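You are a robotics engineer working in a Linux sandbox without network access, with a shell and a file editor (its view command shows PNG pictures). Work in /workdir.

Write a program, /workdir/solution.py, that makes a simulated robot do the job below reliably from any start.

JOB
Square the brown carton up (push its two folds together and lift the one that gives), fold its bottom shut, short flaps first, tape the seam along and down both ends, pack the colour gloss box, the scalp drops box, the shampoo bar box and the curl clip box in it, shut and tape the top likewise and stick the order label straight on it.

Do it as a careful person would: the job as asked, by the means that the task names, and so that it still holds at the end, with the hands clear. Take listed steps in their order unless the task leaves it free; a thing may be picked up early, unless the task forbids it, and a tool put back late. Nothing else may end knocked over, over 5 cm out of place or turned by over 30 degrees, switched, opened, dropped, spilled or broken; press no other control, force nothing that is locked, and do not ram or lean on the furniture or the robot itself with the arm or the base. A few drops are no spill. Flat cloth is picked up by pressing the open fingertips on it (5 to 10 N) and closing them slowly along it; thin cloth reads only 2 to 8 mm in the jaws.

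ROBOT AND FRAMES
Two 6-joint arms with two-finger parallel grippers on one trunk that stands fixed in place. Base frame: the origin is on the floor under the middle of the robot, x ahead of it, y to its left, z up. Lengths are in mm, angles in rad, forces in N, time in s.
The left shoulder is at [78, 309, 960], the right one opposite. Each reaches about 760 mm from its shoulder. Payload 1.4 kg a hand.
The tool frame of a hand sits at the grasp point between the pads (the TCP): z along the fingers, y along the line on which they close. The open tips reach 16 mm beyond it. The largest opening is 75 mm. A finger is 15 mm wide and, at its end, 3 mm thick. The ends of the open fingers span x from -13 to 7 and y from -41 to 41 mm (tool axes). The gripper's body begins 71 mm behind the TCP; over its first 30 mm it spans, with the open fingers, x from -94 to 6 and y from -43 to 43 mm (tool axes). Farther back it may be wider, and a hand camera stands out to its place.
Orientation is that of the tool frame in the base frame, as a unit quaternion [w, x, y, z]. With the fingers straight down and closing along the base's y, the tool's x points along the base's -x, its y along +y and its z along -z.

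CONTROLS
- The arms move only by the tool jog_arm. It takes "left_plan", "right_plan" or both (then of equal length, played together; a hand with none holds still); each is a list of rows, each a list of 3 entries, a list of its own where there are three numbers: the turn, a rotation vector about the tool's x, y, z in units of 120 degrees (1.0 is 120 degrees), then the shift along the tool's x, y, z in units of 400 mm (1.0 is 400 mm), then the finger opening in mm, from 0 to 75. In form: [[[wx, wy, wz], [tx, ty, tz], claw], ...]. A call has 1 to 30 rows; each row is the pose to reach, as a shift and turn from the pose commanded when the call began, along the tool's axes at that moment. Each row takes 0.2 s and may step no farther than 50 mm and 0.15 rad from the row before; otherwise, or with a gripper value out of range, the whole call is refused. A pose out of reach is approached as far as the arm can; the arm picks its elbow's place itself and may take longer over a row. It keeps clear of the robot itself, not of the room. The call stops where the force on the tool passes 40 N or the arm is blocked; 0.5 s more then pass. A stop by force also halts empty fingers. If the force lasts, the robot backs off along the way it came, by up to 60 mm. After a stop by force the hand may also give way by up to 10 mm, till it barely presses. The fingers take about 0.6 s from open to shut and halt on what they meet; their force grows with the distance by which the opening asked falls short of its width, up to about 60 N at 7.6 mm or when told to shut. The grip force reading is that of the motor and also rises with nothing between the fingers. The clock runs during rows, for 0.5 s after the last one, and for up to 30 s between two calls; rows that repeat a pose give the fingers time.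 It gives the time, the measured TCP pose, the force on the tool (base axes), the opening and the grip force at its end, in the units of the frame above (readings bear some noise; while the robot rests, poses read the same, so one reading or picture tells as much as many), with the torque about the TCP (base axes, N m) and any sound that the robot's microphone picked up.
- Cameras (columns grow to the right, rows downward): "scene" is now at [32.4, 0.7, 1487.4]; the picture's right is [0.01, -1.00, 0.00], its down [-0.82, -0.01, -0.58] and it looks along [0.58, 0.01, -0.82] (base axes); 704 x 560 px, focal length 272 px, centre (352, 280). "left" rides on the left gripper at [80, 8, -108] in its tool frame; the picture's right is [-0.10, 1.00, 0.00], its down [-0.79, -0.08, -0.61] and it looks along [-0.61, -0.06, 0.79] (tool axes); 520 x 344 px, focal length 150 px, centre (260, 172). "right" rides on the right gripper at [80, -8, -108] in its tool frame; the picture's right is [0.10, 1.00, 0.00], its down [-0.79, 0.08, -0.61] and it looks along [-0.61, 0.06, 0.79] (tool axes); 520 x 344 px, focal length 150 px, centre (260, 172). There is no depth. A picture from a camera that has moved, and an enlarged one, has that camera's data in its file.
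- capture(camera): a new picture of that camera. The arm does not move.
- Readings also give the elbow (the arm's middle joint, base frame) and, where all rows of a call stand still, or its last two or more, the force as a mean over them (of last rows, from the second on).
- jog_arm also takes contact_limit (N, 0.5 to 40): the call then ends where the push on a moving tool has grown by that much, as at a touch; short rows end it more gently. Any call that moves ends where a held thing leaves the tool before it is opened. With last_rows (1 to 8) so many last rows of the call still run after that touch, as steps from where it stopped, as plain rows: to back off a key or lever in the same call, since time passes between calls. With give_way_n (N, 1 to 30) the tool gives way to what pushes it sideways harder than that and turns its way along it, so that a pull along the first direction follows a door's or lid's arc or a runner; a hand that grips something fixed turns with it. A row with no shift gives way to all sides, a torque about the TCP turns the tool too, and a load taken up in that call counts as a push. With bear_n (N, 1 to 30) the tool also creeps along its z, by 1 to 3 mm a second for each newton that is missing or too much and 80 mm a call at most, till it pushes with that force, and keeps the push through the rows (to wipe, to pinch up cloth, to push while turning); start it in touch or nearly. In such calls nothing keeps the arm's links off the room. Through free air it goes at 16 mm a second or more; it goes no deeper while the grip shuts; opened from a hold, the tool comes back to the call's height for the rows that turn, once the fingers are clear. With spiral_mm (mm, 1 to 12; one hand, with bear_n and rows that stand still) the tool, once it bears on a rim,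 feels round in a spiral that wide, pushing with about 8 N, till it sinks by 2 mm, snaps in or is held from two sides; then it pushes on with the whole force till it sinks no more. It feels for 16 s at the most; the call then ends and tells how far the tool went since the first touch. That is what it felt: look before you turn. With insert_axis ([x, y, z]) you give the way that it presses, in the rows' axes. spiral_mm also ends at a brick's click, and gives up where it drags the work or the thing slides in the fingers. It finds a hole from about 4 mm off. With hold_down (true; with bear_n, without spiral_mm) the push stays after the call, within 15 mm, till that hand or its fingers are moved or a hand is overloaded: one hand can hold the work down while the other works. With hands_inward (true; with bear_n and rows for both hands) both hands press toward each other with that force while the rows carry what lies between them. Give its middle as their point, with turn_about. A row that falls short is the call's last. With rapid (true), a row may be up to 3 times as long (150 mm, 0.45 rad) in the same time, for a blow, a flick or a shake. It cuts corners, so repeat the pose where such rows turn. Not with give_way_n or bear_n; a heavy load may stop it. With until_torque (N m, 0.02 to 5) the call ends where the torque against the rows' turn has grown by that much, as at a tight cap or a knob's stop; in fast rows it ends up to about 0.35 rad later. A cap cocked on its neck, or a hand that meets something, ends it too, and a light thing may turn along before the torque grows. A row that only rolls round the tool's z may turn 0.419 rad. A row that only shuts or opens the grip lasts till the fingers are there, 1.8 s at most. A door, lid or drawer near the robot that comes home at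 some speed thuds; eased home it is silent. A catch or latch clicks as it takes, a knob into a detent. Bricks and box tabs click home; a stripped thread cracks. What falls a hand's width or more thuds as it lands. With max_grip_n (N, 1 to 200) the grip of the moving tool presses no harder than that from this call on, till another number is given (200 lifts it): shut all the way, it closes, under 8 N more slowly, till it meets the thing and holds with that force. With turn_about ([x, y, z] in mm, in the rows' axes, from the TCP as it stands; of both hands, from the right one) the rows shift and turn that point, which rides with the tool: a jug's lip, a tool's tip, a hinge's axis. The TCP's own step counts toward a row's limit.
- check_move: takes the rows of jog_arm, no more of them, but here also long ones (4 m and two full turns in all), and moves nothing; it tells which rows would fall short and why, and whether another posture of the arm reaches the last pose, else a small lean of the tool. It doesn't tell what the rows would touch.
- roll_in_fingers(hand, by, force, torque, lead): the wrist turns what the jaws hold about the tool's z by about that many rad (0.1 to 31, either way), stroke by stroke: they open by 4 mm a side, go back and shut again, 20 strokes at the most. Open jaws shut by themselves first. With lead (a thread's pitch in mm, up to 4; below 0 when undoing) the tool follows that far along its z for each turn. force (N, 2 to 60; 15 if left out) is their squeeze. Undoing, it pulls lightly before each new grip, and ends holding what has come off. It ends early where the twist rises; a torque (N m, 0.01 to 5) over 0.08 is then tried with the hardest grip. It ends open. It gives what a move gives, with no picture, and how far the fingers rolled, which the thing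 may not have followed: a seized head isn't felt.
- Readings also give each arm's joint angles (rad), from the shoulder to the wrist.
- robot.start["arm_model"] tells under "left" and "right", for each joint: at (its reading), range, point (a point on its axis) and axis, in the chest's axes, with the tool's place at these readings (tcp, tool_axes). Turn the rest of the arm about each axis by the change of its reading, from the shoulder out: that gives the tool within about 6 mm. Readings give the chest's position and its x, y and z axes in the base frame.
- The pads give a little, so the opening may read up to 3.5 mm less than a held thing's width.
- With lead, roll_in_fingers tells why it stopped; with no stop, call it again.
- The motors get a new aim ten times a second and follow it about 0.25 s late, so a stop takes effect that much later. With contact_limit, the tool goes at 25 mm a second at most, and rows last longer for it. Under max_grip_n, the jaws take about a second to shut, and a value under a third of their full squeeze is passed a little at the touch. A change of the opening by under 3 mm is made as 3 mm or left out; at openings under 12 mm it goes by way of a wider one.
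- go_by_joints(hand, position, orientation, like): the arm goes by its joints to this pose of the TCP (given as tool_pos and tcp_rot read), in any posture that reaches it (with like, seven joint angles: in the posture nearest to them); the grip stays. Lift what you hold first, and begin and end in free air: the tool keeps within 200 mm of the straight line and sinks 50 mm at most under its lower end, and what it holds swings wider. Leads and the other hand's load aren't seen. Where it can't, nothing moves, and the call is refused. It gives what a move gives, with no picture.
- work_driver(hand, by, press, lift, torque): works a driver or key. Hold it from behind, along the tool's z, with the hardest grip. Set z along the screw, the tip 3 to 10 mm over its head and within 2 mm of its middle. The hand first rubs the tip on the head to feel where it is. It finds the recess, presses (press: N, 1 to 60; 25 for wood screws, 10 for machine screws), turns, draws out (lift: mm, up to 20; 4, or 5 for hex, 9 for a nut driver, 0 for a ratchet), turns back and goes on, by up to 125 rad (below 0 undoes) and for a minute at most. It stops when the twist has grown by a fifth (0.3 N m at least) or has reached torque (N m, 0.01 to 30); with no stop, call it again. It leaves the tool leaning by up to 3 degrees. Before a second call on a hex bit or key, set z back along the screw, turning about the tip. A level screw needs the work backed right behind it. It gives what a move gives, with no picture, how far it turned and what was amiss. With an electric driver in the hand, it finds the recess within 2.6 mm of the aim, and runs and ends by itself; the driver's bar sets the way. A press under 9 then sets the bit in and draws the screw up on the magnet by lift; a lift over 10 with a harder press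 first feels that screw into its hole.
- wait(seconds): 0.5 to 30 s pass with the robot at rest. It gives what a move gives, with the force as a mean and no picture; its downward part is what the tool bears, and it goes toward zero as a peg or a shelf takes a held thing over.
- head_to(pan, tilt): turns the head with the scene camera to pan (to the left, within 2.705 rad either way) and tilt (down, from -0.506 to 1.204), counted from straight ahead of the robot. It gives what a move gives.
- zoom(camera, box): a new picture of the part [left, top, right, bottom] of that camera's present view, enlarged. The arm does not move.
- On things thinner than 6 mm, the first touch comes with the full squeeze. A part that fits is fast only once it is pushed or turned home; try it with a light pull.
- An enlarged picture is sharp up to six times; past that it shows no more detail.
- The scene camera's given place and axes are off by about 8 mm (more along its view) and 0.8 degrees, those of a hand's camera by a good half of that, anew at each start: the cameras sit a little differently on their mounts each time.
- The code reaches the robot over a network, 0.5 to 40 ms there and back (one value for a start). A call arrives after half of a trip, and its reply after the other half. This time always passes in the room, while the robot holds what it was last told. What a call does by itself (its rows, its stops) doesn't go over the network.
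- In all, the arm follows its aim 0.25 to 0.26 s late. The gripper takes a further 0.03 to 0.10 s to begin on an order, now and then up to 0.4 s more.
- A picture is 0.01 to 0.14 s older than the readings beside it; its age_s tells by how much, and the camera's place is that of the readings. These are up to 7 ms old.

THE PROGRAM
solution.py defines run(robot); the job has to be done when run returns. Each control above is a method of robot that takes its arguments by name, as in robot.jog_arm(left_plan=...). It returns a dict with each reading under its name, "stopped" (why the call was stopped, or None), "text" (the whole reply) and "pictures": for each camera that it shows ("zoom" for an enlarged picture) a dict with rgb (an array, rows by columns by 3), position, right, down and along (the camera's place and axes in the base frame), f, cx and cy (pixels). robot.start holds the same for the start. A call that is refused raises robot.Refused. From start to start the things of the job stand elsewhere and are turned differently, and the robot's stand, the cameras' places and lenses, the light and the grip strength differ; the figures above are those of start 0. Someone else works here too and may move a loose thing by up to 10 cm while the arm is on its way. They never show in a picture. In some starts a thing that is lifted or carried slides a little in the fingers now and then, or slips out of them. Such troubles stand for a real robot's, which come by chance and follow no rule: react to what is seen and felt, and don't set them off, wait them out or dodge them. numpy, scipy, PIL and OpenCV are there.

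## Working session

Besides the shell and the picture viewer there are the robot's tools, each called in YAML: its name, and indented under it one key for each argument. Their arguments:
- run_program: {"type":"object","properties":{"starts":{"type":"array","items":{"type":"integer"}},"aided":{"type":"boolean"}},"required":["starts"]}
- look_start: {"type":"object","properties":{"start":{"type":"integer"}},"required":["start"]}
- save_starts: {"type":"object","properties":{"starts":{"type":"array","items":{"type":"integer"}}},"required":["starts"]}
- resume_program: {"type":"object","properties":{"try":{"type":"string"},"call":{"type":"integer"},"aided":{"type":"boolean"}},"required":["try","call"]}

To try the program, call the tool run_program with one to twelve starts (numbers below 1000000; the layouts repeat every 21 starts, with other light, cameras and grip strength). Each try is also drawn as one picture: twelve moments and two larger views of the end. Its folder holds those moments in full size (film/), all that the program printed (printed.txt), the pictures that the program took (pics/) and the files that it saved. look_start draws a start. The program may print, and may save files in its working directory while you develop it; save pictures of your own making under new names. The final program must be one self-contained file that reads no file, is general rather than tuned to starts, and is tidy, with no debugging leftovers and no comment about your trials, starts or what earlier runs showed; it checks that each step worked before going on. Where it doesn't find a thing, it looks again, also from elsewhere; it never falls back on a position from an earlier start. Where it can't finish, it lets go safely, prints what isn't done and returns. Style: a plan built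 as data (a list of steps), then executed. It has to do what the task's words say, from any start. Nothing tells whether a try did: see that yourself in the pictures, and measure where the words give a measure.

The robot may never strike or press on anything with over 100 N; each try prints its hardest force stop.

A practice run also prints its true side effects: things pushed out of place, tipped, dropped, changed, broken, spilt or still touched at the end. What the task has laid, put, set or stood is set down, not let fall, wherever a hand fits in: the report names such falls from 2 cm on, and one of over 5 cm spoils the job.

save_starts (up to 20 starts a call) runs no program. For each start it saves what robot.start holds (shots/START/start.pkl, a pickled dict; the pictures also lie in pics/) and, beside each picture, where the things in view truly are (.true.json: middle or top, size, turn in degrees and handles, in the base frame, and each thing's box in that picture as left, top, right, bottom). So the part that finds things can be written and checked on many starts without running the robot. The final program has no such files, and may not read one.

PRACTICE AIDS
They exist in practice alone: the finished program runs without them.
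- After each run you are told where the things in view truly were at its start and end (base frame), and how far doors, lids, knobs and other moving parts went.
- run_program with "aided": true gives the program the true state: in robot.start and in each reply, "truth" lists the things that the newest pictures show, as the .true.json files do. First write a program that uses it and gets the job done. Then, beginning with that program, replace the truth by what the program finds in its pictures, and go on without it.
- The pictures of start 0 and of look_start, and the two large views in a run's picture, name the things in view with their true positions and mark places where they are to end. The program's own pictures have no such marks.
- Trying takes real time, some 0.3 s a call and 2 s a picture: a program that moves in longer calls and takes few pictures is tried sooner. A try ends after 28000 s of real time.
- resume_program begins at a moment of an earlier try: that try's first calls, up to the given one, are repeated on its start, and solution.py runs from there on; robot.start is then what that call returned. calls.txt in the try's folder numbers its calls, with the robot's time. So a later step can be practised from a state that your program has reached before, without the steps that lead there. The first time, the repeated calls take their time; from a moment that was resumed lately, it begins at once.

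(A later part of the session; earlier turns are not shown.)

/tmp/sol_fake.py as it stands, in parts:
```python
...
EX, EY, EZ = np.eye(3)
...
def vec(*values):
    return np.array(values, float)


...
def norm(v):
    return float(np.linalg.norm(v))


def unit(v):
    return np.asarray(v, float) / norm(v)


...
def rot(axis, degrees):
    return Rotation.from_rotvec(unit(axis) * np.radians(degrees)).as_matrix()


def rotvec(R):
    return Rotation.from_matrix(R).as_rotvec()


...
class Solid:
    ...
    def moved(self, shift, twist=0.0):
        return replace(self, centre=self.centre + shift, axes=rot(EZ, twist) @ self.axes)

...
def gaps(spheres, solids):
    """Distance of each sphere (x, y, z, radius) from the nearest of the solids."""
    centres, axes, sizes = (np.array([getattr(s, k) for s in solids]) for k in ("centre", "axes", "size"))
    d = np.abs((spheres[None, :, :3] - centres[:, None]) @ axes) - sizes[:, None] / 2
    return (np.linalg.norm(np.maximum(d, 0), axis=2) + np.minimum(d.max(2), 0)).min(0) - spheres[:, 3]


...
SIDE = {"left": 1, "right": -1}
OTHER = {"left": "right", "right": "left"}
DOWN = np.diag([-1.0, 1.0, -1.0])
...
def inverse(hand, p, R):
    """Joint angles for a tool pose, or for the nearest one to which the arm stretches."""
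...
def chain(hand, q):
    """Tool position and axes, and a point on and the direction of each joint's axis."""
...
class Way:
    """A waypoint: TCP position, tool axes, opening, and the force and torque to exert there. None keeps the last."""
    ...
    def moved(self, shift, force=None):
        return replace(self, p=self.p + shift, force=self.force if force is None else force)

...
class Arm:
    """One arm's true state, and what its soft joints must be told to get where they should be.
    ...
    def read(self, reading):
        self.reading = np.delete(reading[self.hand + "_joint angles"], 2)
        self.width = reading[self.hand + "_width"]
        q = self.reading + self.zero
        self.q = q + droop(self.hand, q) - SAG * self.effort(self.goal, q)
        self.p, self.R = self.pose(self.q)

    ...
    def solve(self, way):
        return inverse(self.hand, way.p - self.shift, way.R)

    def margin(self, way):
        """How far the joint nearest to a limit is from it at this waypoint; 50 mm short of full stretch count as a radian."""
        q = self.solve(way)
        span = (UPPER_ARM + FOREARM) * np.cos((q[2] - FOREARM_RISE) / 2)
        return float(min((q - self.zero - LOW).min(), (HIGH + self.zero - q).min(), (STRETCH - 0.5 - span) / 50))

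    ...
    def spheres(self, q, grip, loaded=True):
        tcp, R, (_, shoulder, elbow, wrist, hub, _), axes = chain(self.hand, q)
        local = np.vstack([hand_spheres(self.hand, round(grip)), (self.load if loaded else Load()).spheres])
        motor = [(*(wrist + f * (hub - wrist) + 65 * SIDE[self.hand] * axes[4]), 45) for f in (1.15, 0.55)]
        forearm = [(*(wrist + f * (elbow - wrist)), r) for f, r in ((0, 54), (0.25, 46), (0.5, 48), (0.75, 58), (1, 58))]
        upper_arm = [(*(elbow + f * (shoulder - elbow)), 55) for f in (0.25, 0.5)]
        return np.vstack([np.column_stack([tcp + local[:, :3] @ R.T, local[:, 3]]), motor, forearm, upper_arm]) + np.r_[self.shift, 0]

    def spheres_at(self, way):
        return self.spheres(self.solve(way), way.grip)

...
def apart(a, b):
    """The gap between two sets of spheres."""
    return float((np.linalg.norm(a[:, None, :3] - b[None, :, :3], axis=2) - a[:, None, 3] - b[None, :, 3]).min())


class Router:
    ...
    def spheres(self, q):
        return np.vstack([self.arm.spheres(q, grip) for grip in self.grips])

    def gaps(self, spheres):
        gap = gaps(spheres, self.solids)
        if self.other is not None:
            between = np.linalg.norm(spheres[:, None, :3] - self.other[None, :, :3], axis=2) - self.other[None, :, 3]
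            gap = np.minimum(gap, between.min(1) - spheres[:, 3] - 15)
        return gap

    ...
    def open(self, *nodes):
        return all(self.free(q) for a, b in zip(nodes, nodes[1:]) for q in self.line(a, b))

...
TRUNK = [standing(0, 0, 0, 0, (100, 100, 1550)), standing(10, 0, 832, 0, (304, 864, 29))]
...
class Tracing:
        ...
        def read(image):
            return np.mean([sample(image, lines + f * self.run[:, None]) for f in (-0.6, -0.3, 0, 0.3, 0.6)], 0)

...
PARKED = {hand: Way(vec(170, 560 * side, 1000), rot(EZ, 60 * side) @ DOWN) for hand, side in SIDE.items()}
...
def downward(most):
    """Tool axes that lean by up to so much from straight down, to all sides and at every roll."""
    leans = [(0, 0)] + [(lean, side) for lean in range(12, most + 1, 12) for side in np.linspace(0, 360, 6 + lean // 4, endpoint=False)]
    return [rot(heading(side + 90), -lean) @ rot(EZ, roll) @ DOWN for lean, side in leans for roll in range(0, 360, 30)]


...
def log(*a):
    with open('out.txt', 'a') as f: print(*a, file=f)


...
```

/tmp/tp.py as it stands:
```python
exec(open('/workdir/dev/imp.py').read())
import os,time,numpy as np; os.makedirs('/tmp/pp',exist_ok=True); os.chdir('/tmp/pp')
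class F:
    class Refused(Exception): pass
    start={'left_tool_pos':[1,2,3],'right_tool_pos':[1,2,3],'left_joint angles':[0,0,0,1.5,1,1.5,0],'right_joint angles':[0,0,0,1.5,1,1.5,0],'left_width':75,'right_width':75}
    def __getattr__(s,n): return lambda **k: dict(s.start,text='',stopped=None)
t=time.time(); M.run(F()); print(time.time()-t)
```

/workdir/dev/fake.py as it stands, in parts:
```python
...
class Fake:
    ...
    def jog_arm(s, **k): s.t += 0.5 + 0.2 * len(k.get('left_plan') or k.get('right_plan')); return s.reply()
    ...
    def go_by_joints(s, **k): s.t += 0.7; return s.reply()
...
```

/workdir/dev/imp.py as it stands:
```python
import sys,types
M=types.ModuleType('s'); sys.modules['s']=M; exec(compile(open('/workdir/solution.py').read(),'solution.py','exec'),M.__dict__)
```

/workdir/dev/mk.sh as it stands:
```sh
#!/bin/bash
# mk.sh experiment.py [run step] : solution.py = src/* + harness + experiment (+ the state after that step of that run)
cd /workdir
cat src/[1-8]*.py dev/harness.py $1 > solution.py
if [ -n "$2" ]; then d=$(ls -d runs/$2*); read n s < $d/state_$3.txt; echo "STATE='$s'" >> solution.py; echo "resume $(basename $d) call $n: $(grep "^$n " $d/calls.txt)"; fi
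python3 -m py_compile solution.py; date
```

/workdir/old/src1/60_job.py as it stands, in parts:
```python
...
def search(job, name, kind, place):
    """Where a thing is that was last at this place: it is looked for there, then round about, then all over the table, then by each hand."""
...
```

run_program:
  starts: [2]
  aided: true

```text
start 2: the program ran to its end; ended at 92 s after 54 calls; force stops 0; side effects: none; picture: runs/098_start2/film.png
truly, at the start (base frame, mm): colour gloss box middle [455.0, 114.0, 758.0], turned 17.0 degrees; brown carton inside top [401.0, -78.0, 818.0], turned -108.0 degrees; scalp drops box middle [368.0, 259.0, 758.0], turned 26.0 degrees; shampoo bar box middle [314.0, 108.0, 755.0], turned -84.0 degrees; curl clip box middle [550.0, 255.0, 752.0], turned 34.0 degrees; order label middle [617.0, 116.0, 815.0], turned -85.0 degrees; brown carton front bottom flap middle [359.0, -64.0, 742.0], turned to 0.0 degrees (shut 90.0, open 0.0); brown carton left bottom flap middle [374.0, -32.0, 748.0], turned to 0.0 degrees (shut 90.0, open 0.0); brown carton back bottom flap middle [312.0, -206.0, 751.0], turned to 0.0 degrees (shut 90.0, open 0.0); brown carton left wall middle [452.0, -57.0, 748.0], turned to 2.0 degrees (shut 90.0, open 0.0); brown carton back wall middle [394.0, -233.0, 751.0], turned to 178.0 degrees (shut 90.0, open 0.0); label feeder middle [643.0, 118.0, 777.0], turned -85.0 degrees; brown carton left top flap middle [530.0, -83.0, 748.0], turned to 0.0 degrees (shut 90.0, open 0.0); brown carton front top flap middle [523.0, -118.0, 742.0], turned to 0.0 degrees (shut 90.0, open 0.0); brown carton back top flap middle [476.0, -260.0, 751.0], turned to 0.0 degrees (shut 90.0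, open 0.0)
truly, at the end (base frame, mm): colour gloss box middle [455.0, 114.0, 758.0], turned 17.0 degrees; brown carton inside top [401.0, -78.0, 818.0], turned -108.0 degrees; scalp drops box middle [368.0, 259.0, 758.0], turned 26.0 degrees; shampoo bar box middle [314.0, 108.0, 755.0], turned -84.0 degrees; curl clip box middle [550.0, 255.0, 752.0], turned 34.0 degrees; order label middle [617.0, 116.0, 815.0], turned -85.0 degrees; brown carton front top flap middle [523.0, -118.0, 742.0], turned to 0.0 degrees (shut 90.0, open 0.0); brown carton left top flap middle [530.0, -83.0, 748.0], turned to 0.0 degrees (shut 90.0, open 0.0); brown carton left wall middle [452.0, -57.0, 748.0], turned to 2.0 degrees (shut 90.0, open 0.0); brown carton back top flap middle [476.0, -260.0, 751.0], turned to 0.0 degrees (shut 90.0, open 0.0); brown carton back wall middle [394.0, -233.0, 751.0], turned to 178.0 degrees (shut 90.0, open 0.0); brown carton front bottom flap middle [359.0, -64.0, 742.0], turned to 0.0 degrees (shut 90.0, open 0.0); brown carton left bottom flap middle [374.0, -32.0, 748.0], turned to 0.0 degrees (shut 90.0, open 0.0); brown carton back bottom flap middle [312.0, -206.0, 751.0], turned to 0.0 degrees (shut 90.0, open 0.0); carton leaflet middle [787.0, -224.0, 873.0], turned -99.0 degrees; label feeder middle [643.0, 118.0, 777.0], turned -85.0 degrees
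truly, parts that move: brown carton front bottom flap turns from 90 (shut) to 0 (open) degrees: 0 at the start, 0 to 0 on the way, 0 at the end; brown carton left bottom flap turns from 90 (shut) to 0 (open) degrees: 0 at the start, 0 to 0 on the way, 0 at the end; brown carton back bottom flap turns from 90 (shut) to 0 (open) degrees: 0 at the start, 0 to 0 on the way, 0 at the end; brown carton left wall turns from 90 (shut) to 0 (open) degrees: 2 at the start, 2 to 2 on the way, 2 at the end; brown carton back wall turns from 90 (shut) to 0 (open) degrees: 178 at the start, 178 to 178 on the way, 178 at the end; brown carton left top flap turns from 90 (shut) to 0 (open) degrees: 0 at the start, 0 to 0 on the way, 0 at the end; brown carton front top flap turns from 90 (shut) to 0 (open) degrees: 0 at the start, 0 to 0 on the way, 0 at the end; brown carton back top flap turns from 90 (shut) to 0 (open) degrees: 0 at the start, 0 to 0 on the way, 0 at the end
```

```bash
cd /workdir; cat runs/098_start2/out.txt; python3 - <<'EOF'
import json
for l in open('/workdir/runs/098_start2/probes.jsonl'):
    r=json.loads(l); print(r['kind'],r['hand'],r['stopped'],'\n  CHK',r['check'],'\n  JOG',r['text'])
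EOF
```

```text
arm right None 
  CHK every row is in reach 
  JOG []
arm right None 
  CHK every row is in reach 
  JOG []
arm left None 
  CHK left hand would fall short: row 27, 28, 29, 30 (row 27: the arm would meet the other arm; short by 7.0 mm and 0.0 rad; no clear posture reaches the last pose from here; it does with the tool turned by [-0.227, -0.14, 0.0] rad about the base axes) 
  JOG ['left hand out of reach, approached as far as the arm can: row 27 (row 27: the arm would meet the other arm; short by 7.0 mm and 0.0 rad)']
body left None 
  CHK every row is in reach 
  JOG []
arm left None 
  CHK every row is in reach 
  JOG []
arm left None 
  CHK every row is in reach 
  JOG []cat: runs/098_start2/out.txt: No such file or directory
```

```bash
cd /workdir; cat > dev/xprobe.py <<'EOF'

def run(robot):
    rng = np.random.default_rng(5)
    arms = {h: Arm(h, robot.start) for h in SIDE}
    stances = downward(72)
    HOME = {h: Way(vec(420, 380 * SIDE[h], 1020), rot(EY, -25) @ DOWN) for h in SIDE}
    def go(h, way):
        q = arms[h].solve(way); p, R = chain(h, q)[:2]
        return robot.go_by_joints(hand=h, position=p.tolist(), like=np.insert(q, 2, 0).tolist(), orientation=np.roll(Rotation.from_matrix(R).as_quat(), 1).tolist())
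    def ok(h, w, m=0.15): return arms[h].margin(w) > m
    def probe(kind, h, first, d, still, grips, out):
        R0, p0 = HOME[h].R, HOME[h].p
        plan = [[(rotvec(R0.T @ first.R) / np.radians(120)).tolist(), (R0.T @ (first.p + d * 4 * k - p0) / 400).tolist(), float(grips[h])] for k in range(30)]
        chk = robot.check_move(**{h + '_plan': plan})['text']
        rec = dict(kind=kind, hand=h, p=first.p.tolist(), R=first.R.tolist(), d=d.tolist(), still=[still.p.tolist(), still.R.tolist()], grips=grips, check=chk[:260],
                   q={k: list(map(float, out[k + '_joint angles'])) for k in SIDE})
        with open('probes.jsonl', 'a') as f: f.write(json.dumps(rec) + '\n')
    for n in range(64):
        grips = {h: int(rng.choice([0, 0, 44, 75])) for h in SIDE}
        h = 'left' if n % 2 else 'right'; o = OTHER[h]; body = n % 8 >= 6
        try:
            for k in SIDE: go(k, HOME[k])
            robot.jog_arm(**{k + '_plan': [[[0, 0, 0], [0, 0, 0], float(g)]] for k, g in grips.items()})
            go(h, HOME[h])
            while True:
                c = vec(rng.uniform(380, 480), rng.uniform(-200, 60), rng.uniform(850, 960))
                still = Way(c + rng.normal(size=3) * (60, 40, 20) + 60 * SIDE[o] * EY, stances[rng.integers(len(stances))], grips[o])
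                if body: still = replace(PARKED[o], grip=grips[o]); break
                if ok(o, still) and gaps(arms[o].spheres_at(still), TRUNK).min() > 60 and arms[o].spheres_at(still)[:, 2].min() > 850: break
            out = go(o, still); other = arms[o].spheres_at(still); done = 0
            for _ in range(20000):
                if not body:
                    last = Way(c + rng.normal(size=3) * (70, 50, 40) + 60 * SIDE[h] * EY, stances[rng.integers(len(stances))], grips[h])
                    if not ok(h, last) or gaps(arms[h].spheres_at(last), TRUNK).min() < 50 or not -8 < apart(arms[h].spheres_at(last), other) < 8: continue
                    d = unit(rng.normal(size=3) * (.6, .4, .5) - SIDE[h] * EY); first = last.moved(-76 * d)
                    if not (ok(h, first) and ok(h, last.moved(40 * d), 0.05) and apart(arms[h].spheres_at(first), other) > 55): continue
                else:
                    last = Way(vec(rng.uniform(200, 420), rng.uniform(-350, 350), rng.uniform(760, 960)), downward(84)[rng.integers(len(downward(84)))], grips[h])
                    if not ok(h, last, 0.1) or not -8 < gaps(arms[h].spheres_at(last), TRUNK).min() < 8: continue
                    d = unit(rng.normal(size=3) * .4 - EX - .3 * EZ); first = last.moved(-76 * d)
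                    if not (ok(h, first) and ok(h, last.moved(40 * d), 0.05) and gaps(arms[h].spheres_at(first), TRUNK).min() > 45 and apart(arms[h].spheres_at(last), other) > 100): continue
                probe('body' if body else 'arm', h, first, d, still, grips, out); done += 1
                if done == 24: break
        except robot.Refused as e: log('refused', n, str(e)[:200])
EOF
dev/mk.sh dev/xprobe.py; rm -f /tmp/pp/*; python3 /tmp/tp.py; wc -l /tmp/pp/probes.jsonl
```

```text
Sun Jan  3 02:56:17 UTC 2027
38.898298263549805
1524 /tmp/pp/probes.jsonl
```

run_program:
  starts: [2]
  aided: true

```text
start 2: the program ran to its end; ended at 430 s after 1844 calls; force stops 0; side effects: none; picture: runs/099_start2/film.png
truly, at the start (base frame, mm): colour gloss box middle [455.0, 114.0, 758.0], turned 17.0 degrees; brown carton inside top [401.0, -78.0, 818.0], turned -108.0 degrees; scalp drops box middle [368.0, 259.0, 758.0], turned 26.0 degrees; shampoo bar box middle [314.0, 108.0, 755.0], turned -84.0 degrees; curl clip box middle [550.0, 255.0, 752.0], turned 34.0 degrees; order label middle [617.0, 116.0, 815.0], turned -85.0 degrees; brown carton front bottom flap middle [359.0, -64.0, 742.0], turned to 0.0 degrees (shut 90.0, open 0.0); brown carton left bottom flap middle [374.0, -32.0, 748.0], turned to 0.0 degrees (shut 90.0, open 0.0); brown carton back bottom flap middle [312.0, -206.0, 751.0], turned to 0.0 degrees (shut 90.0, open 0.0); brown carton left wall middle [452.0, -57.0, 748.0], turned to 2.0 degrees (shut 90.0, open 0.0); brown carton back wall middle [394.0, -233.0, 751.0], turned to 178.0 degrees (shut 90.0, open 0.0); label feeder middle [643.0, 118.0, 777.0], turned -85.0 degrees; brown carton left top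 flap middle [530.0, -83.0, 748.0], turned to 0.0 degrees (shut 90.0, open 0.0); brown carton front top flap middle [523.0, -118.0, 742.0], turned to 0.0 degrees (shut 90.0, open 0.0); brown carton back top flap middle [476.0, -260.0, 751.0], turned to 0.0 degrees (shut 90.0, open 0.0)
truly, at the end (base frame, mm): colour gloss box middle [455.0, 114.0, 758.0], turned 17.0 degrees; brown carton inside top [401.0, -78.0, 818.0], turned -108.0 degrees; scalp drops box middle [368.0, 259.0, 758.0], turned 26.0 degrees; shampoo bar box middle [314.0, 108.0, 755.0], turned -84.0 degrees; curl clip box middle [550.0, 255.0, 752.0], turned 34.0 degrees; order label middle [617.0, 116.0, 815.0], turned -85.0 degrees; red tape gun middle [462.0, -486.0, 769.0], turned -1.0 degrees; label feeder middle [643.0, 118.0, 777.0], turned -85.0 degrees; brown carton right bottom flap middle [305.0, -241.0, 744.0], turned to -0.0 degrees (shut 90.0, open 0.0); brown carton right wall middle [383.0, -267.0, 744.0], turned to 2.0 degrees (shut 90.0, open 0.0)
truly, parts that move: brown carton front bottom flap turns from 90 (shut) to 0 (open) degrees: 0 at the start, 0 to 0 on the way, 0 at the end; brown carton left bottom flap turns from 90 (shut) to 0 (open) degrees: 0 at the start, 0 to 0 on the way, 0 at the end; brown carton back bottom flap turns from 90 (shut) to 0 (open) degrees: 0 at the start, 0 to 0 on the way, 0 at the end; brown carton left wall turns from 90 (shut) to 0 (open) degrees: 2 at the start, 2 to 2 on the way, 2 at the end; brown carton back wall turns from 90 (shut) to 0 (open) degrees: 178 at the start, 178 to 178 on the way, 178 at the end; brown carton left top flap turns from 90 (shut) to 0 (open) degrees: 0 at the start, 0 to 0 on the way, 0 at the end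; brown carton front top flap turns from 90 (shut) to 0 (open) degrees: 0 at the start, 0 to 0 on the way, 0 at the end; brown carton back top flap turns from 90 (shut) to 0 (open) degrees: 0 at the start, 0 to 0 on the way, 0 at the end
```

```bash
cd /workdir; cat > dev/guard.py <<'EOF'
exec(open('/workdir/dev/imp.py').read())
from s import *
import re, json
rd={'left_joint angles':[0,0,0,1.5,1,1.5,0],'right_joint angles':[0,0,0,1.5,1,1.5,0],'left_width':75,'right_width':75}
arms={h:Arm(h,rd) for h in SIDE}
D=[]
for l in open('/workdir/runs/099_start2/probes.jsonl'):
    r=json.loads(l); m=re.search(r'\(row (\d+): ([^;]*); short by ([\d.]+)',r['check'])
    h=r['hand']; o=OTHER[h]
    k,why,short=(int(m[1]),m[2],float(m[3])) if m else (31,'free',0)
    p=np.array(r['p'])+np.array(r['d'])*(4*(k-1)-short)
    D.append(dict(kind=r['kind'],h=h,k=k,why=why,short=short,q={h:inverse(h,p,np.array(r['R'])),o:inverse(o,*map(np.array,r['still']))},qm=np.delete(r['q'][o],2),grips=r['grips']))
EOF
cat > /tmp/g1.py <<'EOF'
exec(open('/workdir/dev/guard.py').read())
from collections import Counter, defaultdict
print(Counter((d['kind'],d['why'],d['k']==1) for d in D)); print(Counter(d['short'] for d in D).most_common(8))
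names=['tip']*4+['finger']*12+['body']*9+['motor']*2+['cam']*3+['yawm']*2+['fore']*5+['upper']*2
G=defaultdict(list)
for d in D:
    if d['kind']=='arm' and d['k']>1 and ('other' in d['why'] or d['why']=='free'):
        a,b=(arms[h].spheres(d['q'][h],d['grips'][h]) for h in SIDE)
        g=np.linalg.norm(a[:,None,:3]-b[None,:,:3],axis=2)-a[:,None,3]-b[None,:,3]; i,j=np.unravel_index(g.argmin(),g.shape)
        G[tuple(sorted((names[i],names[j]))),d['why']=='free'].append(g.min())
for k,v in sorted(G.items(),key=lambda kv:-len(kv[1]))[:30]: print(k,len(v),np.percentile(v,(0,10,50,90,100)).round())
G=defaultdict(list)
for d in D:
    if d['kind']=='body' and d['k']>1 and ('body' in d['why'] or d['why']=='free'):
        a=arms[d['h']].spheres(d['q'][d['h']],d['grips'][d['h']]); g=np.array([gaps(a,[t]) for t in TRUNK]); t,i=np.unravel_index(g.argmin(),g.shape)
        G[names[i],t,d['why']=='free'].append(g.min())
for k,v in sorted(G.items(),key=lambda kv:-len(kv[1])): print(k,len(v),np.percentile(v,(0,10,50,90,100)).round())
EOF
python3 /tmp/g1.py
```

```text
Counter({('arm', 'the arm would meet the other arm', False): 638, ('arm', 'free', False): 502, ('body', "the arm would meet the robot's body", False): 336, ('body', 'free', False): 45, ('body', 'joint 6 at its end (1 is at the shoulder)', True): 2, ('body', 'joint 4 at its end (1 is at the shoulder)', True): 1})
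[(0, 547), (6.0, 259), (4.0, 250), (5.0, 226), (3.0, 132), (7.0, 107), (123.0, 1), (47.0, 1)]
(('body', 'yawm'), False) 160 [-30. -22.  -9.   2.  15.]
(('yawm', 'yawm'), False) 117 [-36. -28. -22. -12.   9.]
(('fore', 'yawm'), False) 109 [-33. -19. -14.  -7.  16.]
(('body', 'cam'), True) 70 [-41. -33. -22. -11.   4.]
(('body', 'finger'), True) 59 [-31. -27. -22.  -9.   2.]
(('finger', 'yawm'), False) 58 [-20. -14.  -4.   6.  13.]
(('cam', 'yawm'), False) 52 [-28. -24. -16.  -7.  -2.]
(('body', 'yawm'), True) 51 [-35. -32. -17.  -3.   7.]
(('body', 'body'), True) 48 [-40. -34. -27. -14.   1.]
(('yawm', 'yawm'), True) 45 [-38. -31. -25. -15.   2.]
(('cam', 'finger'), True) 41 [-29. -24. -19.  -5.  13.]
(('motor', 'yawm'), False) 33 [-23. -22. -18. -13. -12.]
(('finger', 'finger'), True) 31 [-25. -20. -14.  -6.  -4.]
(('finger', 'tip'), True) 31 [-17. -15. -10.   2.  13.]
(('fore', 'yawm'), True) 25 [-40. -39. -21. -12.  -6.]
(('tip', 'yawm'), False) 24 [-18. -17.  -7.  -2.   2.]
(('cam', 'yawm'), True) 23 [-39. -31. -18.  -6.   1.]
(('cam', 'cam'), True) 20 [-33. -23.  -9.  -4.   7.]
(('body', 'tip'), True) 20 [-25. -22. -13.  -6.  10.]
(('body', 'finger'), False) 17 [-24. -23. -17.  -7.  -3.]
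(('cam', 'tip'), True) 14 [-15. -13.  -6.   8.  10.]
(('motor', 'tip'), False) 10 [-11. -10.  -4.   9.  12.]
(('body', 'body'), False) 10 [-31. -31. -22. -12. -12.]
(('motor', 'yawm'), True) 9 [-23. -23. -14.   1.  10.]
(('body', 'motor'), False) 9 [-9. -6.  2.  7.  8.]
(('body', 'tip'), False) 9 [-23. -21.  -8.   2.   3.]
(('body', 'fore'), False) 8 [ 1.  3.  6. 17. 20.]
(('finger', 'yawm'), True) 7 [-12. -12.  -8.  -3.  -0.]
(('cam', 'motor'), False) 6 [-15. -15.  -7.   1.   2.]
(('finger', 'motor'), False) 6 [-9. -8.  4. 17. 18.]
('cam', np.int64(1), False) 125 [-17. -13.   2.  12.  23.]
('finger', np.int64(1), False) 70 [-3.  2.  7. 19. 39.]
('body', np.int64(1), False) 53 [-15.  -8.   3.  17.  26.]
('fore', np.int64(1), False) 33 [-11. -10.  -7.  -2.   6.]
('motor', np.int64(1), False) 23 [-13. -13. -10.  -2.  34.]
('cam', np.int64(1), True) 22 [-21. -13.  -5.   6.  12.]
('tip', np.int64(1), False) 16 [-4. -2.  2.  6.  7.]
('fore', np.int64(0), True) 11 [-49. -41. -32. -19.  -8.]
('yawm', np.int64(1), False) 10 [-22. -17. -14.  -8.   1.]
('fore', np.int64(0), False) 4 [-22. -15.  -1.  -0.   0.]
('fore', np.int64(1), True) 3 [-10.  -9.  -4.  -2.  -1.]
('motor', np.int64(1), True) 3 [-8. -8. -8. -3. -2.]
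('tip', np.int64(1), True) 2 [18. 19. 21. 24. 24.]
('yawm', np.int64(0), True) 2 [-37. -34. -20.  -5.  -2.]
('yawm', np.int64(0), False) 2 [-39. -34. -11.  12.  18.]
('cam', np.int64(0), True) 1 [-38. -38. -38. -38. -38.]
('body', np.int64(1), True) 1 [11. 11. 11. 11. 11.]
```

```bash
cd /workdir; sed -n 425,470p runs/096_start45/out.txt | cut -c1-230; echo; sed -n 450,512p runs/096_start47/out.txt | cut -c1-230
```

```text
aim 0.2 [('l', np.float64(0.2), [0.54, -0.24, -0.81], [-0.48, -0.87, -0.06]), ('r', np.float64(0.5), [-0.06, 0.58, -0.81], [-0.85, 0.39, 0.35])]
aim -1.01 [('l', -0.01, [0.7, -0.25, -0.67], [0.45, 0.89, 0.13]), ('r', 0.78, [0.21, -0.0, -0.98], [0.0, 1.0, 0.0])]
aim 0.47 [('l', np.float64(0.57), [0.55, -0.49, -0.68], [-0.2, 0.72, -0.67]), ('r', np.float64(0.47), [-0.06, 0.58, -0.81], [-0.48, 0.69, 0.54])]
aim -1.03 [('l', -0.03, [-0.2, -0.07, -0.98], [-0.98, 0.01, 0.2]), ('r', 1.0, [0.12, 0.22, -0.97], [-0.27, 0.95, 0.18])]
aim 0.2 [('l', np.float64(0.2), [0.54, -0.24, -0.81], [-0.48, -0.87, -0.06]), ('r', np.float64(0.37), [0.16, 0.13, -0.98], [-0.99, 0.01, -0.16])]
aim 0.36 [('l', 0.38, [0.28, -0.46, -0.84], [-0.23, 0.82, -0.52]), ('r', np.float64(0.36), [0.13, 0.73, -0.67], [-0.83, -0.29, -0.48])]
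fold {'left': (('front', 1), np.float64(50.0)), 'right': (('left', 1), np.float64(30.0))}
  ??  #846 l e=[-1.   1.6 -4.5] p=[ 368.5 -196.7  906.4] q=[1.05, 0.95, 0.82, 0.82, 1.59, -0.21] dq=[-0.1 -0.1 -0.7  0.2 -0.2  0. ] cmd=[-0.3 -1.9  0.4 -1.2  0.7 -0.7] apart=212 trunk=87
  seen #850 [ 423.3 -145.6  789.8] psi=-74.3 ang=90.6 fb=90 rb=90 rt=89 bb=90 lb=90 lt=61 s=[0.64, 0.64] moved=[0. 0.] 0.0
  TRUE  #850 [ 426.8 -145.5  790. ] psi=-74.2 ang=90.4 lt=62 rt=91 lb=90 fb=90 bb=90 up=[-0. -0.] n=11
  near #853 t=1642.3 l tip=[ 376.9 -206.5  895.8] e=[-0.4 -0.8  0. ] re=[-0.  -0.1 -0.1] w=49.5
  near #853 t=1642.3 r tip=[ 475.6 -212.8  866.7] e=[-1.5  0.2 -2.2] re=[ 0.1  0.3 -0.1] w=0.0
  trace 1 f=1.0 lag=0 l a=1 e=[ 0.  1. -2.] r a=66 e=[ 0. -2. -0.]
  trace 2 f=1.0 lag=0 l a=1 e=[-0.  1. -2.] r a=76 e=[-1. -1. -1.]
  trace 3 f=1.0 lag=0 l a=1 e=[ 0.  1. -3.] r a=87 e=[-0. -1.  1.]
  trace 4 f=1.0 lag=0 l a=1 e=[-3. -0. -2.] r a=97 e=[ 3. -5. -1.]
  trace 5 f=1.0 lag=0 l a=1 e=[ 1.  1. -2.] r a=108 e=[ 4. -4.  7.]
  trace 6 f=1.0 lag=0 l a=1 e=[-1.  1. -1.] r a=108 e=[ 3. -3.  7.]
  trace 7 f=1.0 lag=2 l a=10 e=[-4.  1. -2.] r a=108 e=[ 3. -3.  6.]
  trace 8 f=1.1 lag=5 l a=19 e=[-9.  1. -3.] r a=108 e=[ 2. -3.  5.]
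  trace 9 f=1.3 lag=10 l a=28 e=[-12.   0.   0.] r a=108 e=[ 3. -3.  6.]
  trace 9 f=1.7 lag=9 l a=28 e=[-11.   0.  -0.] r a=108 e=[ 3. -3.  6.]
  trace 9 f=2.0 lag=7 l a=28 e=[-9.  1. -0.] r a=108 e=[ 3. -3.  6.]
  trace 9 f=2.3 lag=5 l a=28 e=[-7.  2. -1.] r a=108 e=[ 3. -3.  6.]
  trace 10 f=2.5 lag=-6 l a=37 e=[ 2.  4. -5.] r a=108 e=[ 3. -3.  6.]
  trace 11 f=2.3 lag=-8 l a=46 e=[ 3.  3. -8.] r a=108 e=[ 2. -2.  6.]
  trace 12 f=1.9 lag=-6 l a=55 e=[-0.  2. -7.] r a=108 e=[ 2. -3.  6.]
  trace 13 f=1.7 lag=-7 l a=64 e=[-2.  2. -8.] r a=108 e=[ 2. -3.  6.]
  trace 14 f=1.4 lag=-2 l a=73 e=[-4.  1. -4.] r a=108 e=[ 3. -3.  7.]
  trace 15 f=1.3 lag=-0 l a=82 e=[-8. -0. -2.] r a=108 e=[ 4. -2.  7.]
  trace 16 f=1.3 lag=2 l a=87 e=[-10.  -1.   1.] r a=108 e=[ 4. -3.  7.]
  trace 17 f=1.4 lag=1 l a=87 e=[-11.  -1.   0.] r a=108 e=[ 4. -3.  7.]
  seen #884 [ 424.6 -145.3  789.8] psi=-74.1 ang=90.4 fb=90 ft=52 rb=90 rt=89 bb=90 lb=90 lt=86 s=[0.65, 0.65, 0.65, 0.65, 0.64] moved=[1.3 0.4] 0.2
  TRUE  #884 [ 426.9 -145.2  789.9] psi=-73.9 ang=90.4  up=[0.1 0. ] n=2
aim 0.77 [('l', np.float64(0.77), [0.54, -0.24, -0.81], [-0.84, -0.07, -0.54]), ('r', 1.0, [0.2, 0.35, -0.91], [-0.52, 0.83, 0.2])]
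aim 0.99 [('l', np.float64(0.99), [0.72, -0.49, -0.5], [-0.45, 0.22, -0.86]), ('r', 1.0, [0.2, 0.35, -0.91], [-0.83, -0.44, -0.35])]
aim 0.99 [('l', np.float64(0.99), [0.72, -0.49, -0.5], [-0.45, 0.22, -0.86]), ('r', 1.0, [0.2, 0.35, -0.91], [-0.83, -0.44, -0.35])]
fold {'left': (('front', 1), 0.0), 'right': (('back', 1), 0.0)}
  TEXT 887 left hand out of reach, approached as far as the arm can: row 24 (row 24: the arm would meet the robot's body; short by 6.0 mm and 0.017 rad)
  TEXT 890 left hand out of reach, approached as far as the arm can: row 1 (row 1: the arm would meet the robot's body; short by 11.0 mm and 0.035 rad)
  TEXT 893 left hand out of reach, approached as far as the arm can: row 1 (row 1: the arm would meet the robot's body; short by 13.0 mm and 0.035 rad)
MISHAP tlong the arms are in each other's way # 893
  TEXT 896 left hand out of reach, approached as far as the arm can: row 1 (row 1: the arm would meet the robot's body; short by 9.0 mm and 0.017 rad)
  TEXT 899 left hand out of reach, approached as far as the arm can: row 1 (row 1: the arm would meet the robot's body; short by 10.0 mm and 0.017 rad)
  TEXT 902 left hand out of reach, approached as far as the arm can: row 1 (row 1: the arm would meet the robot's body; short by 11.0 mm and 0.035 rad)

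aim -1.01 [('l', np.float64(-0.01), [0.32, -0.81, -0.5], [0.89, 0.43, -0.13]), ('r', 1.0, [0.03, 0.39, -0.92], [-0.32, 0.88, 0.36])]
aim 0.19 [('l', np.float64(0.19), [0.57, -0.48, -0.67], [-0.62, 0.29, -0.73]), ('r', np.float64(0.19), [0.0, 0.41, -0.91], [-1.0, 0.0, -0.0])]
aim -1.03 [('l', -0.03, [0.0, 0.0, -1.0], [0.87, 0.5, 0.0]), ('r', np.float64(0.37), [0.2, 0.35, -0.91], [-0.04, 0.94, 0.35])]
aim 0.41 [('l', np.float64(0.68), [0.64, -0.4, -0.66], [-0.25, 0.7, -0.67]), ('r', np.float64(0.51), [-0.06, 0.58, -0.81], [-0.85, 0.39, 0.35])]
aim -1.01 [('l', np.float64(-0.01), [0.32, -0.81, -0.5], [0.89, 0.43, -0.13]), ('r', 1.0, [0.26, 0.45, -0.86], [-0.32, 0.88, 0.36])]
aim 0.25 [('l', np.float64(0.25), [0.54, -0.24, -0.81], [-0.48, -0.87, -0.06]), ('r', np.float64(0.4), [-0.06, 0.58, -0.81], [-0.85, 0.39, 0.35])]
aim -1.03 [('l', -0.03, [0.0, 0.0, -1.0], [0.87, 0.5, 0.0]), ('r', np.float64(0.49), [0.2, 0.35, -0.91], [-0.52, 0.83, 0.2])]
aim 0.51 [('l', np.float64(0.57), [0.58, -0.44, -0.68], [-0.25, 0.7, -0.67]), ('r', np.float64(0.51), [-0.06, 0.58, -0.81], [-0.85, 0.39, 0.35])]
aim -1.01 [('l', np.float64(-0.01), [0.32, -0.81, -0.5], [0.89, 0.43, -0.13]), ('r', 1.0, [0.34, 0.46, -0.82], [-0.32, 0.88, 0.36])]
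aim 0.25 [('l', np.float64(0.25), [0.54, -0.24, -0.81], [-0.48, -0.87, -0.06]), ('r', np.float64(0.4), [-0.06, 0.58, -0.81], [-0.85, 0.39, 0.35])]
aim 0.28 [('l', np.float64(0.4), [0.58, -0.44, -0.68], [-0.25, 0.7, -0.67]), ('r', np.float64(0.3), [0.13, 0.73, -0.67], [-0.83, -0.29, -0.48])]
fold {'left': (('front', 1), np.float64(50.0)), 'right': (('left', 1), np.float64(30.0))}
  seen #938 [ 430.3 -146.6  789.8] psi=-69.9 ang=88.2 fb=90 rb=90 rt=89 bb=90 lb=90 lt=61 s=[0.59, 0.58] moved=[ 0.3 -0.5] 0.1
  TRUE  #938 [ 442.  -146.7  790. ] psi=-69.7 ang=87.7 lt=63 rt=92 lb=90 fb=90 bb=90 up=[-0. -0.] n=11
  near #941 t=1797.3 l tip=[ 385.2 -212.6  900.6] e=[-1.6 -2.9  1.1] re=[-0.3 -0.1 -0.4] w=49.0
  near #941 t=1797.3 r tip=[ 487.5 -209.7  867.9] e=[-0.4 -0.4 -0.9] re=[ 0.1  0.1 -0.2] w=0.0
  trace 1 f=1.0 lag=0 l a=0 e=[0. 0. 0.] r a=66 e=[-2. -1. -1.]
  trace 2 f=1.0 lag=0 l a=0 e=[1. 1. 0.] r a=76 e=[-2. -1. -3.]
  trace 3 f=1.0 lag=0 l a=0 e=[2. 1. 0.] r a=87 e=[-3. -1. -6.]
  trace 4 f=1.0 lag=0 l a=0 e=[-2. -2. -1.] r a=97 e=[-2. -2. -6.]
  TEXT 946 left hand out of reach, approached as far as the arm can: row 1 (row 1: the arm would meet the other arm; short by 12.0 mm and 0.035 rad)
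  TEXT 947 right hand out of reach, approached as far as the arm can: row 2 (row 2: the arm would meet the other arm; short by 37.0 mm and 0.105 rad)
  TEXT 948 right hand out of reach, approached as far as the arm can: row 1 (row 1: the arm would meet the other arm; short by 11.0 mm and 0.035 rad)
  STOP 949 stopped in row 5 (right hand): the force on the tool passed its limit at 40 N (the readings are from after the stop); the commanded pose is now the measured one
MISHAP tlong a hand has run into something or lost its hold # 949
  ??  #953 l e=[-16.5  -4.3 -23.4] p=[ 415.  -160.5  914.5] q=[0.98, 0.81, 1.11, 0.51, 1.74, -0.19] dq=[-1.  -1.5 -0.8 -0.9  1.8 -0.9] cmd=[-1.4 -2.8  0.5  0.5  0.8 -1.6] apart=55 trunk=93
  seen #965 [ 476.  -118.7  789.8] psi=-84.8 ang=87.5 fb=90 rb=90 rt=89 bb=90 lb=90 lt=61 s=[0.34, 0.59, 0.59, 0.58, 0.58] moved=[45.7 27.9] -14.9
  TRUE  #965 [ 483.9 -119.   789.9] psi=-84.1 ang=87.5  up=[0.1 0. ] n=2
aim 1.0 [('l', 1.0, [-0.06, -0.58, -0.81], [-0.85, -0.39, 0.35]), ('r', 1.0, [0.0, 0.41, -0.91], [0.0, 0.91, 0.41])]
aim 1.0 [('l', 1.0, [-0.06, -0.58, -0.81], [-0.85, -0.39, 0.35]), ('r', 1.0, [0.0, 0.41, -0.91], [0.0, 0.91, 0.41])]
  near #971 t=1848.9 l tip=[460.7   4.  807.4] e=[-1.  -0.3 -1.5] re=[ 0.1  0.2 -0. ] w=0.0
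  near #971 t=1848.9 r tip=[ 494.4 -240.4  811.3] e=[0.2 1.2 1.2] re=[-0.  -0.2  0.1] w=0.0
  seen #976 [ 434.8 -143.7  789.8] psi=-71.1 ang=86.8 fb=90 rb=90 rt=89 bb=90 lb=90 lt=61 s=[0.55, 0.55] moved=[9.9 6.3] 3.9
  TRUE  #976 [ 443.8 -144.2  790. ] psi=-70.8 ang=87.7 rt=92 lt=63 lb=90 bb=90 fb=90 up=[ 0. -0.] n=11
aim 0.31 [('l', np.float64(0.4), [0.57, -0.45, -0.68], [-0.24, 0.7, -0.67]), ('r', np.float64(0.31), [0.13, 0.73, -0.67], [-0.83, -0.29, -0.48])]
aim -1.03 [('l', -0.03, [0.0, 0.0, -1.0], [-0.5, -0.87, 0.0]), ('r', 1.0, [0.16, 0.06, -0.98], [-0.32, 0.95, -0.0])]
aim 0.05 [('l', np.float64(0.05), [0.39, -0.44, -0.81], [-0.54, -0.82, 0.18]), ('r', np.float64(0.15), [0.04, 0.2, -0.98], [-1.0, 0.0, -0.04])]
aim -1.01 [('l', np.float64(-0.01), [0.54, -0.68, -0.5], [-0.58, 0.14, -0.81]), ('r', np.float64(0.72), [0.18, 0.56, -0.81], [-0.44, -0.69, -0.57])]
aim 0.45 [('l', np.float64(0.68), [0.63, -0.41, -0.66], [-0.24, 0.7, -0.67]), ('r', np.float64(0.48), [-0.06, 0.58, -0.81], [-0.85, 0.39, 0.35])]
aim -1.03 [('l', -0.03, [0.0, 0.0, -1.0], [-0.5, -0.87, 0.0]), ('r', 1.0, [0.1, 0.23, -0.97], [-0.32, 0.93, 0.18])]
aim 0.31 [('l', np.float64(0.31), [0.54, -0.24, -0.81], [-0.48, -0.87, -0.06]), ('r', np.float64(0.41), [-0.06, 0.58, -0.81], [-0.85, 0.39, 0.35])]
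aim -1.01 [('l', np.float64(-0.01), [0.54, -0.68, -0.5], [-0.58, 0.14, -0.81]), ('r', np.float64(0.17), [0.13, 0.73, -0.67], [-0.45, -0.56, -0.7])]
aim 0.48 [('l', np.float64(0.57), [0.57, -0.45, -0.68], [-0.24, 0.7, -0.67]), ('r', np.float64(0.48), [-0.06, 0.58, -0.81], [-0.85, 0.39, 0.35])]
aim -1.03 [('l', -0.03, [-0.2, -0.07, -0.98], [-0.85, -0.49, 0.2]), ('r', 1.0, [0.16, 0.06, -0.98], [-0.32, 0.95, -0.0])]
aim 0.31 [('l', np.float64(0.31), [0.54, -0.24, -0.81], [-0.48, -0.87, -0.06]), ('r', np.float64(0.41), [-0.06, 0.58, -0.81], [-0.85, 0.39, 0.35])]
aim 0.31 [('l', np.float64(0.4), [0.57, -0.45, -0.68], [-0.24, 0.7, -0.67]), ('r', np.float64(0.31), [0.13, 0.73, -0.67], [-0.83, -0.29, -0.48])]
fold {'left': (('front', 1), np.float64(50.0)), 'right': (('left', 1), np.float64(30.0))}
  ??  #980 l e=[ 2.9 -1.   5.1] p=[ 379.8 -199.4  919.2] q=[1.1, 0.82, 1.12, 0.42, 1.89, -0.11] dq=[ 0.1  0.1  0.5  0.2 -0.4  0. ] cmd=[-0.1 -1.3 -1.1 -1.5  0.9 -0.7] apart=61 trunk=67
  seen #985 [ 436.7 -144.4  789.8] psi=-70.8 ang=87.7 fb=90 rb=90 rt=89 bb=90 lb=90 lt=61 s=[0.51, 0.51] moved=[ 1.9 -0.7] 0.3
  TRUE  #985 [ 443.7 -144.2  790. ] psi=-70.7 ang=87.7 lt=63 lb=90 rt=92 fb=90 bb=90 up=[ 0. -0.] n=11
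  near #988 t=1901.2 l tip=[ 392.5 -207.4  899.7] e=[-0.3 -0.1  0.1] re=[ 0.1 -0.   0. ] w=49.0
  near #988 t=1901.2 r tip=[ 494.4 -206.9  869.6] e=[1.6 0.9 0.9] re=[-0.1 -0.5  0.2] w=0.0
  trace 1 f=1.0 lag=0 l a=1 e=[ 0. -1.  2.] r a=66 e=[-1. -2. -2.]
  trace 2 f=1.0 lag=0 l a=1 e=[-0. -0.  1.] r a=76 e=[-2. -2. -2.]
  trace 3 f=1.0 lag=0 l a=1 e=[-0. -0.  1.] r a=87 e=[-2. -3. -4.]
  trace 4 f=1.0 lag=0 l a=1 e=[-0. -0.  1.] r a=97 e=[-2. -3. -5.]
  TEXT 993 right hand out of reach, approached as far as the arm can: row 2 (row 2: the arm would meet the other arm; short by 8.0 mm and 0.017 rad)
  TEXT 994 left hand out of reach, approached as far as the arm can: row 1 (row 1: the arm would meet the other arm; short by 5.0 mm and 0.0 rad)
  TEXT 994 right hand out of reach, approached as far as the arm can: row 1 (row 1: the arm would meet the other arm; short by 35.0 mm and 0.105 rad)
  TEXT 995 right hand out of reach, approached as far as the arm can: row 1 (row 1: the arm would meet the other arm; short by 39.0 mm and 0.105 rad)
  TEXT 996 right hand out of reach, approached as far as the arm can: row 1 (row 1: the arm would meet the other arm; short by 24.0 mm and 0.07 rad)
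  trace 9 f=0.4 lag=11 l a=28 e=[-14.  -7.  -3.] r a=108 e=[-3. -5. -6.]
  trace 9 f=0.9 lag=10 l a=28 e=[-12.  -6.  -2.] r a=108 e=[-3. -4. -4.]
```

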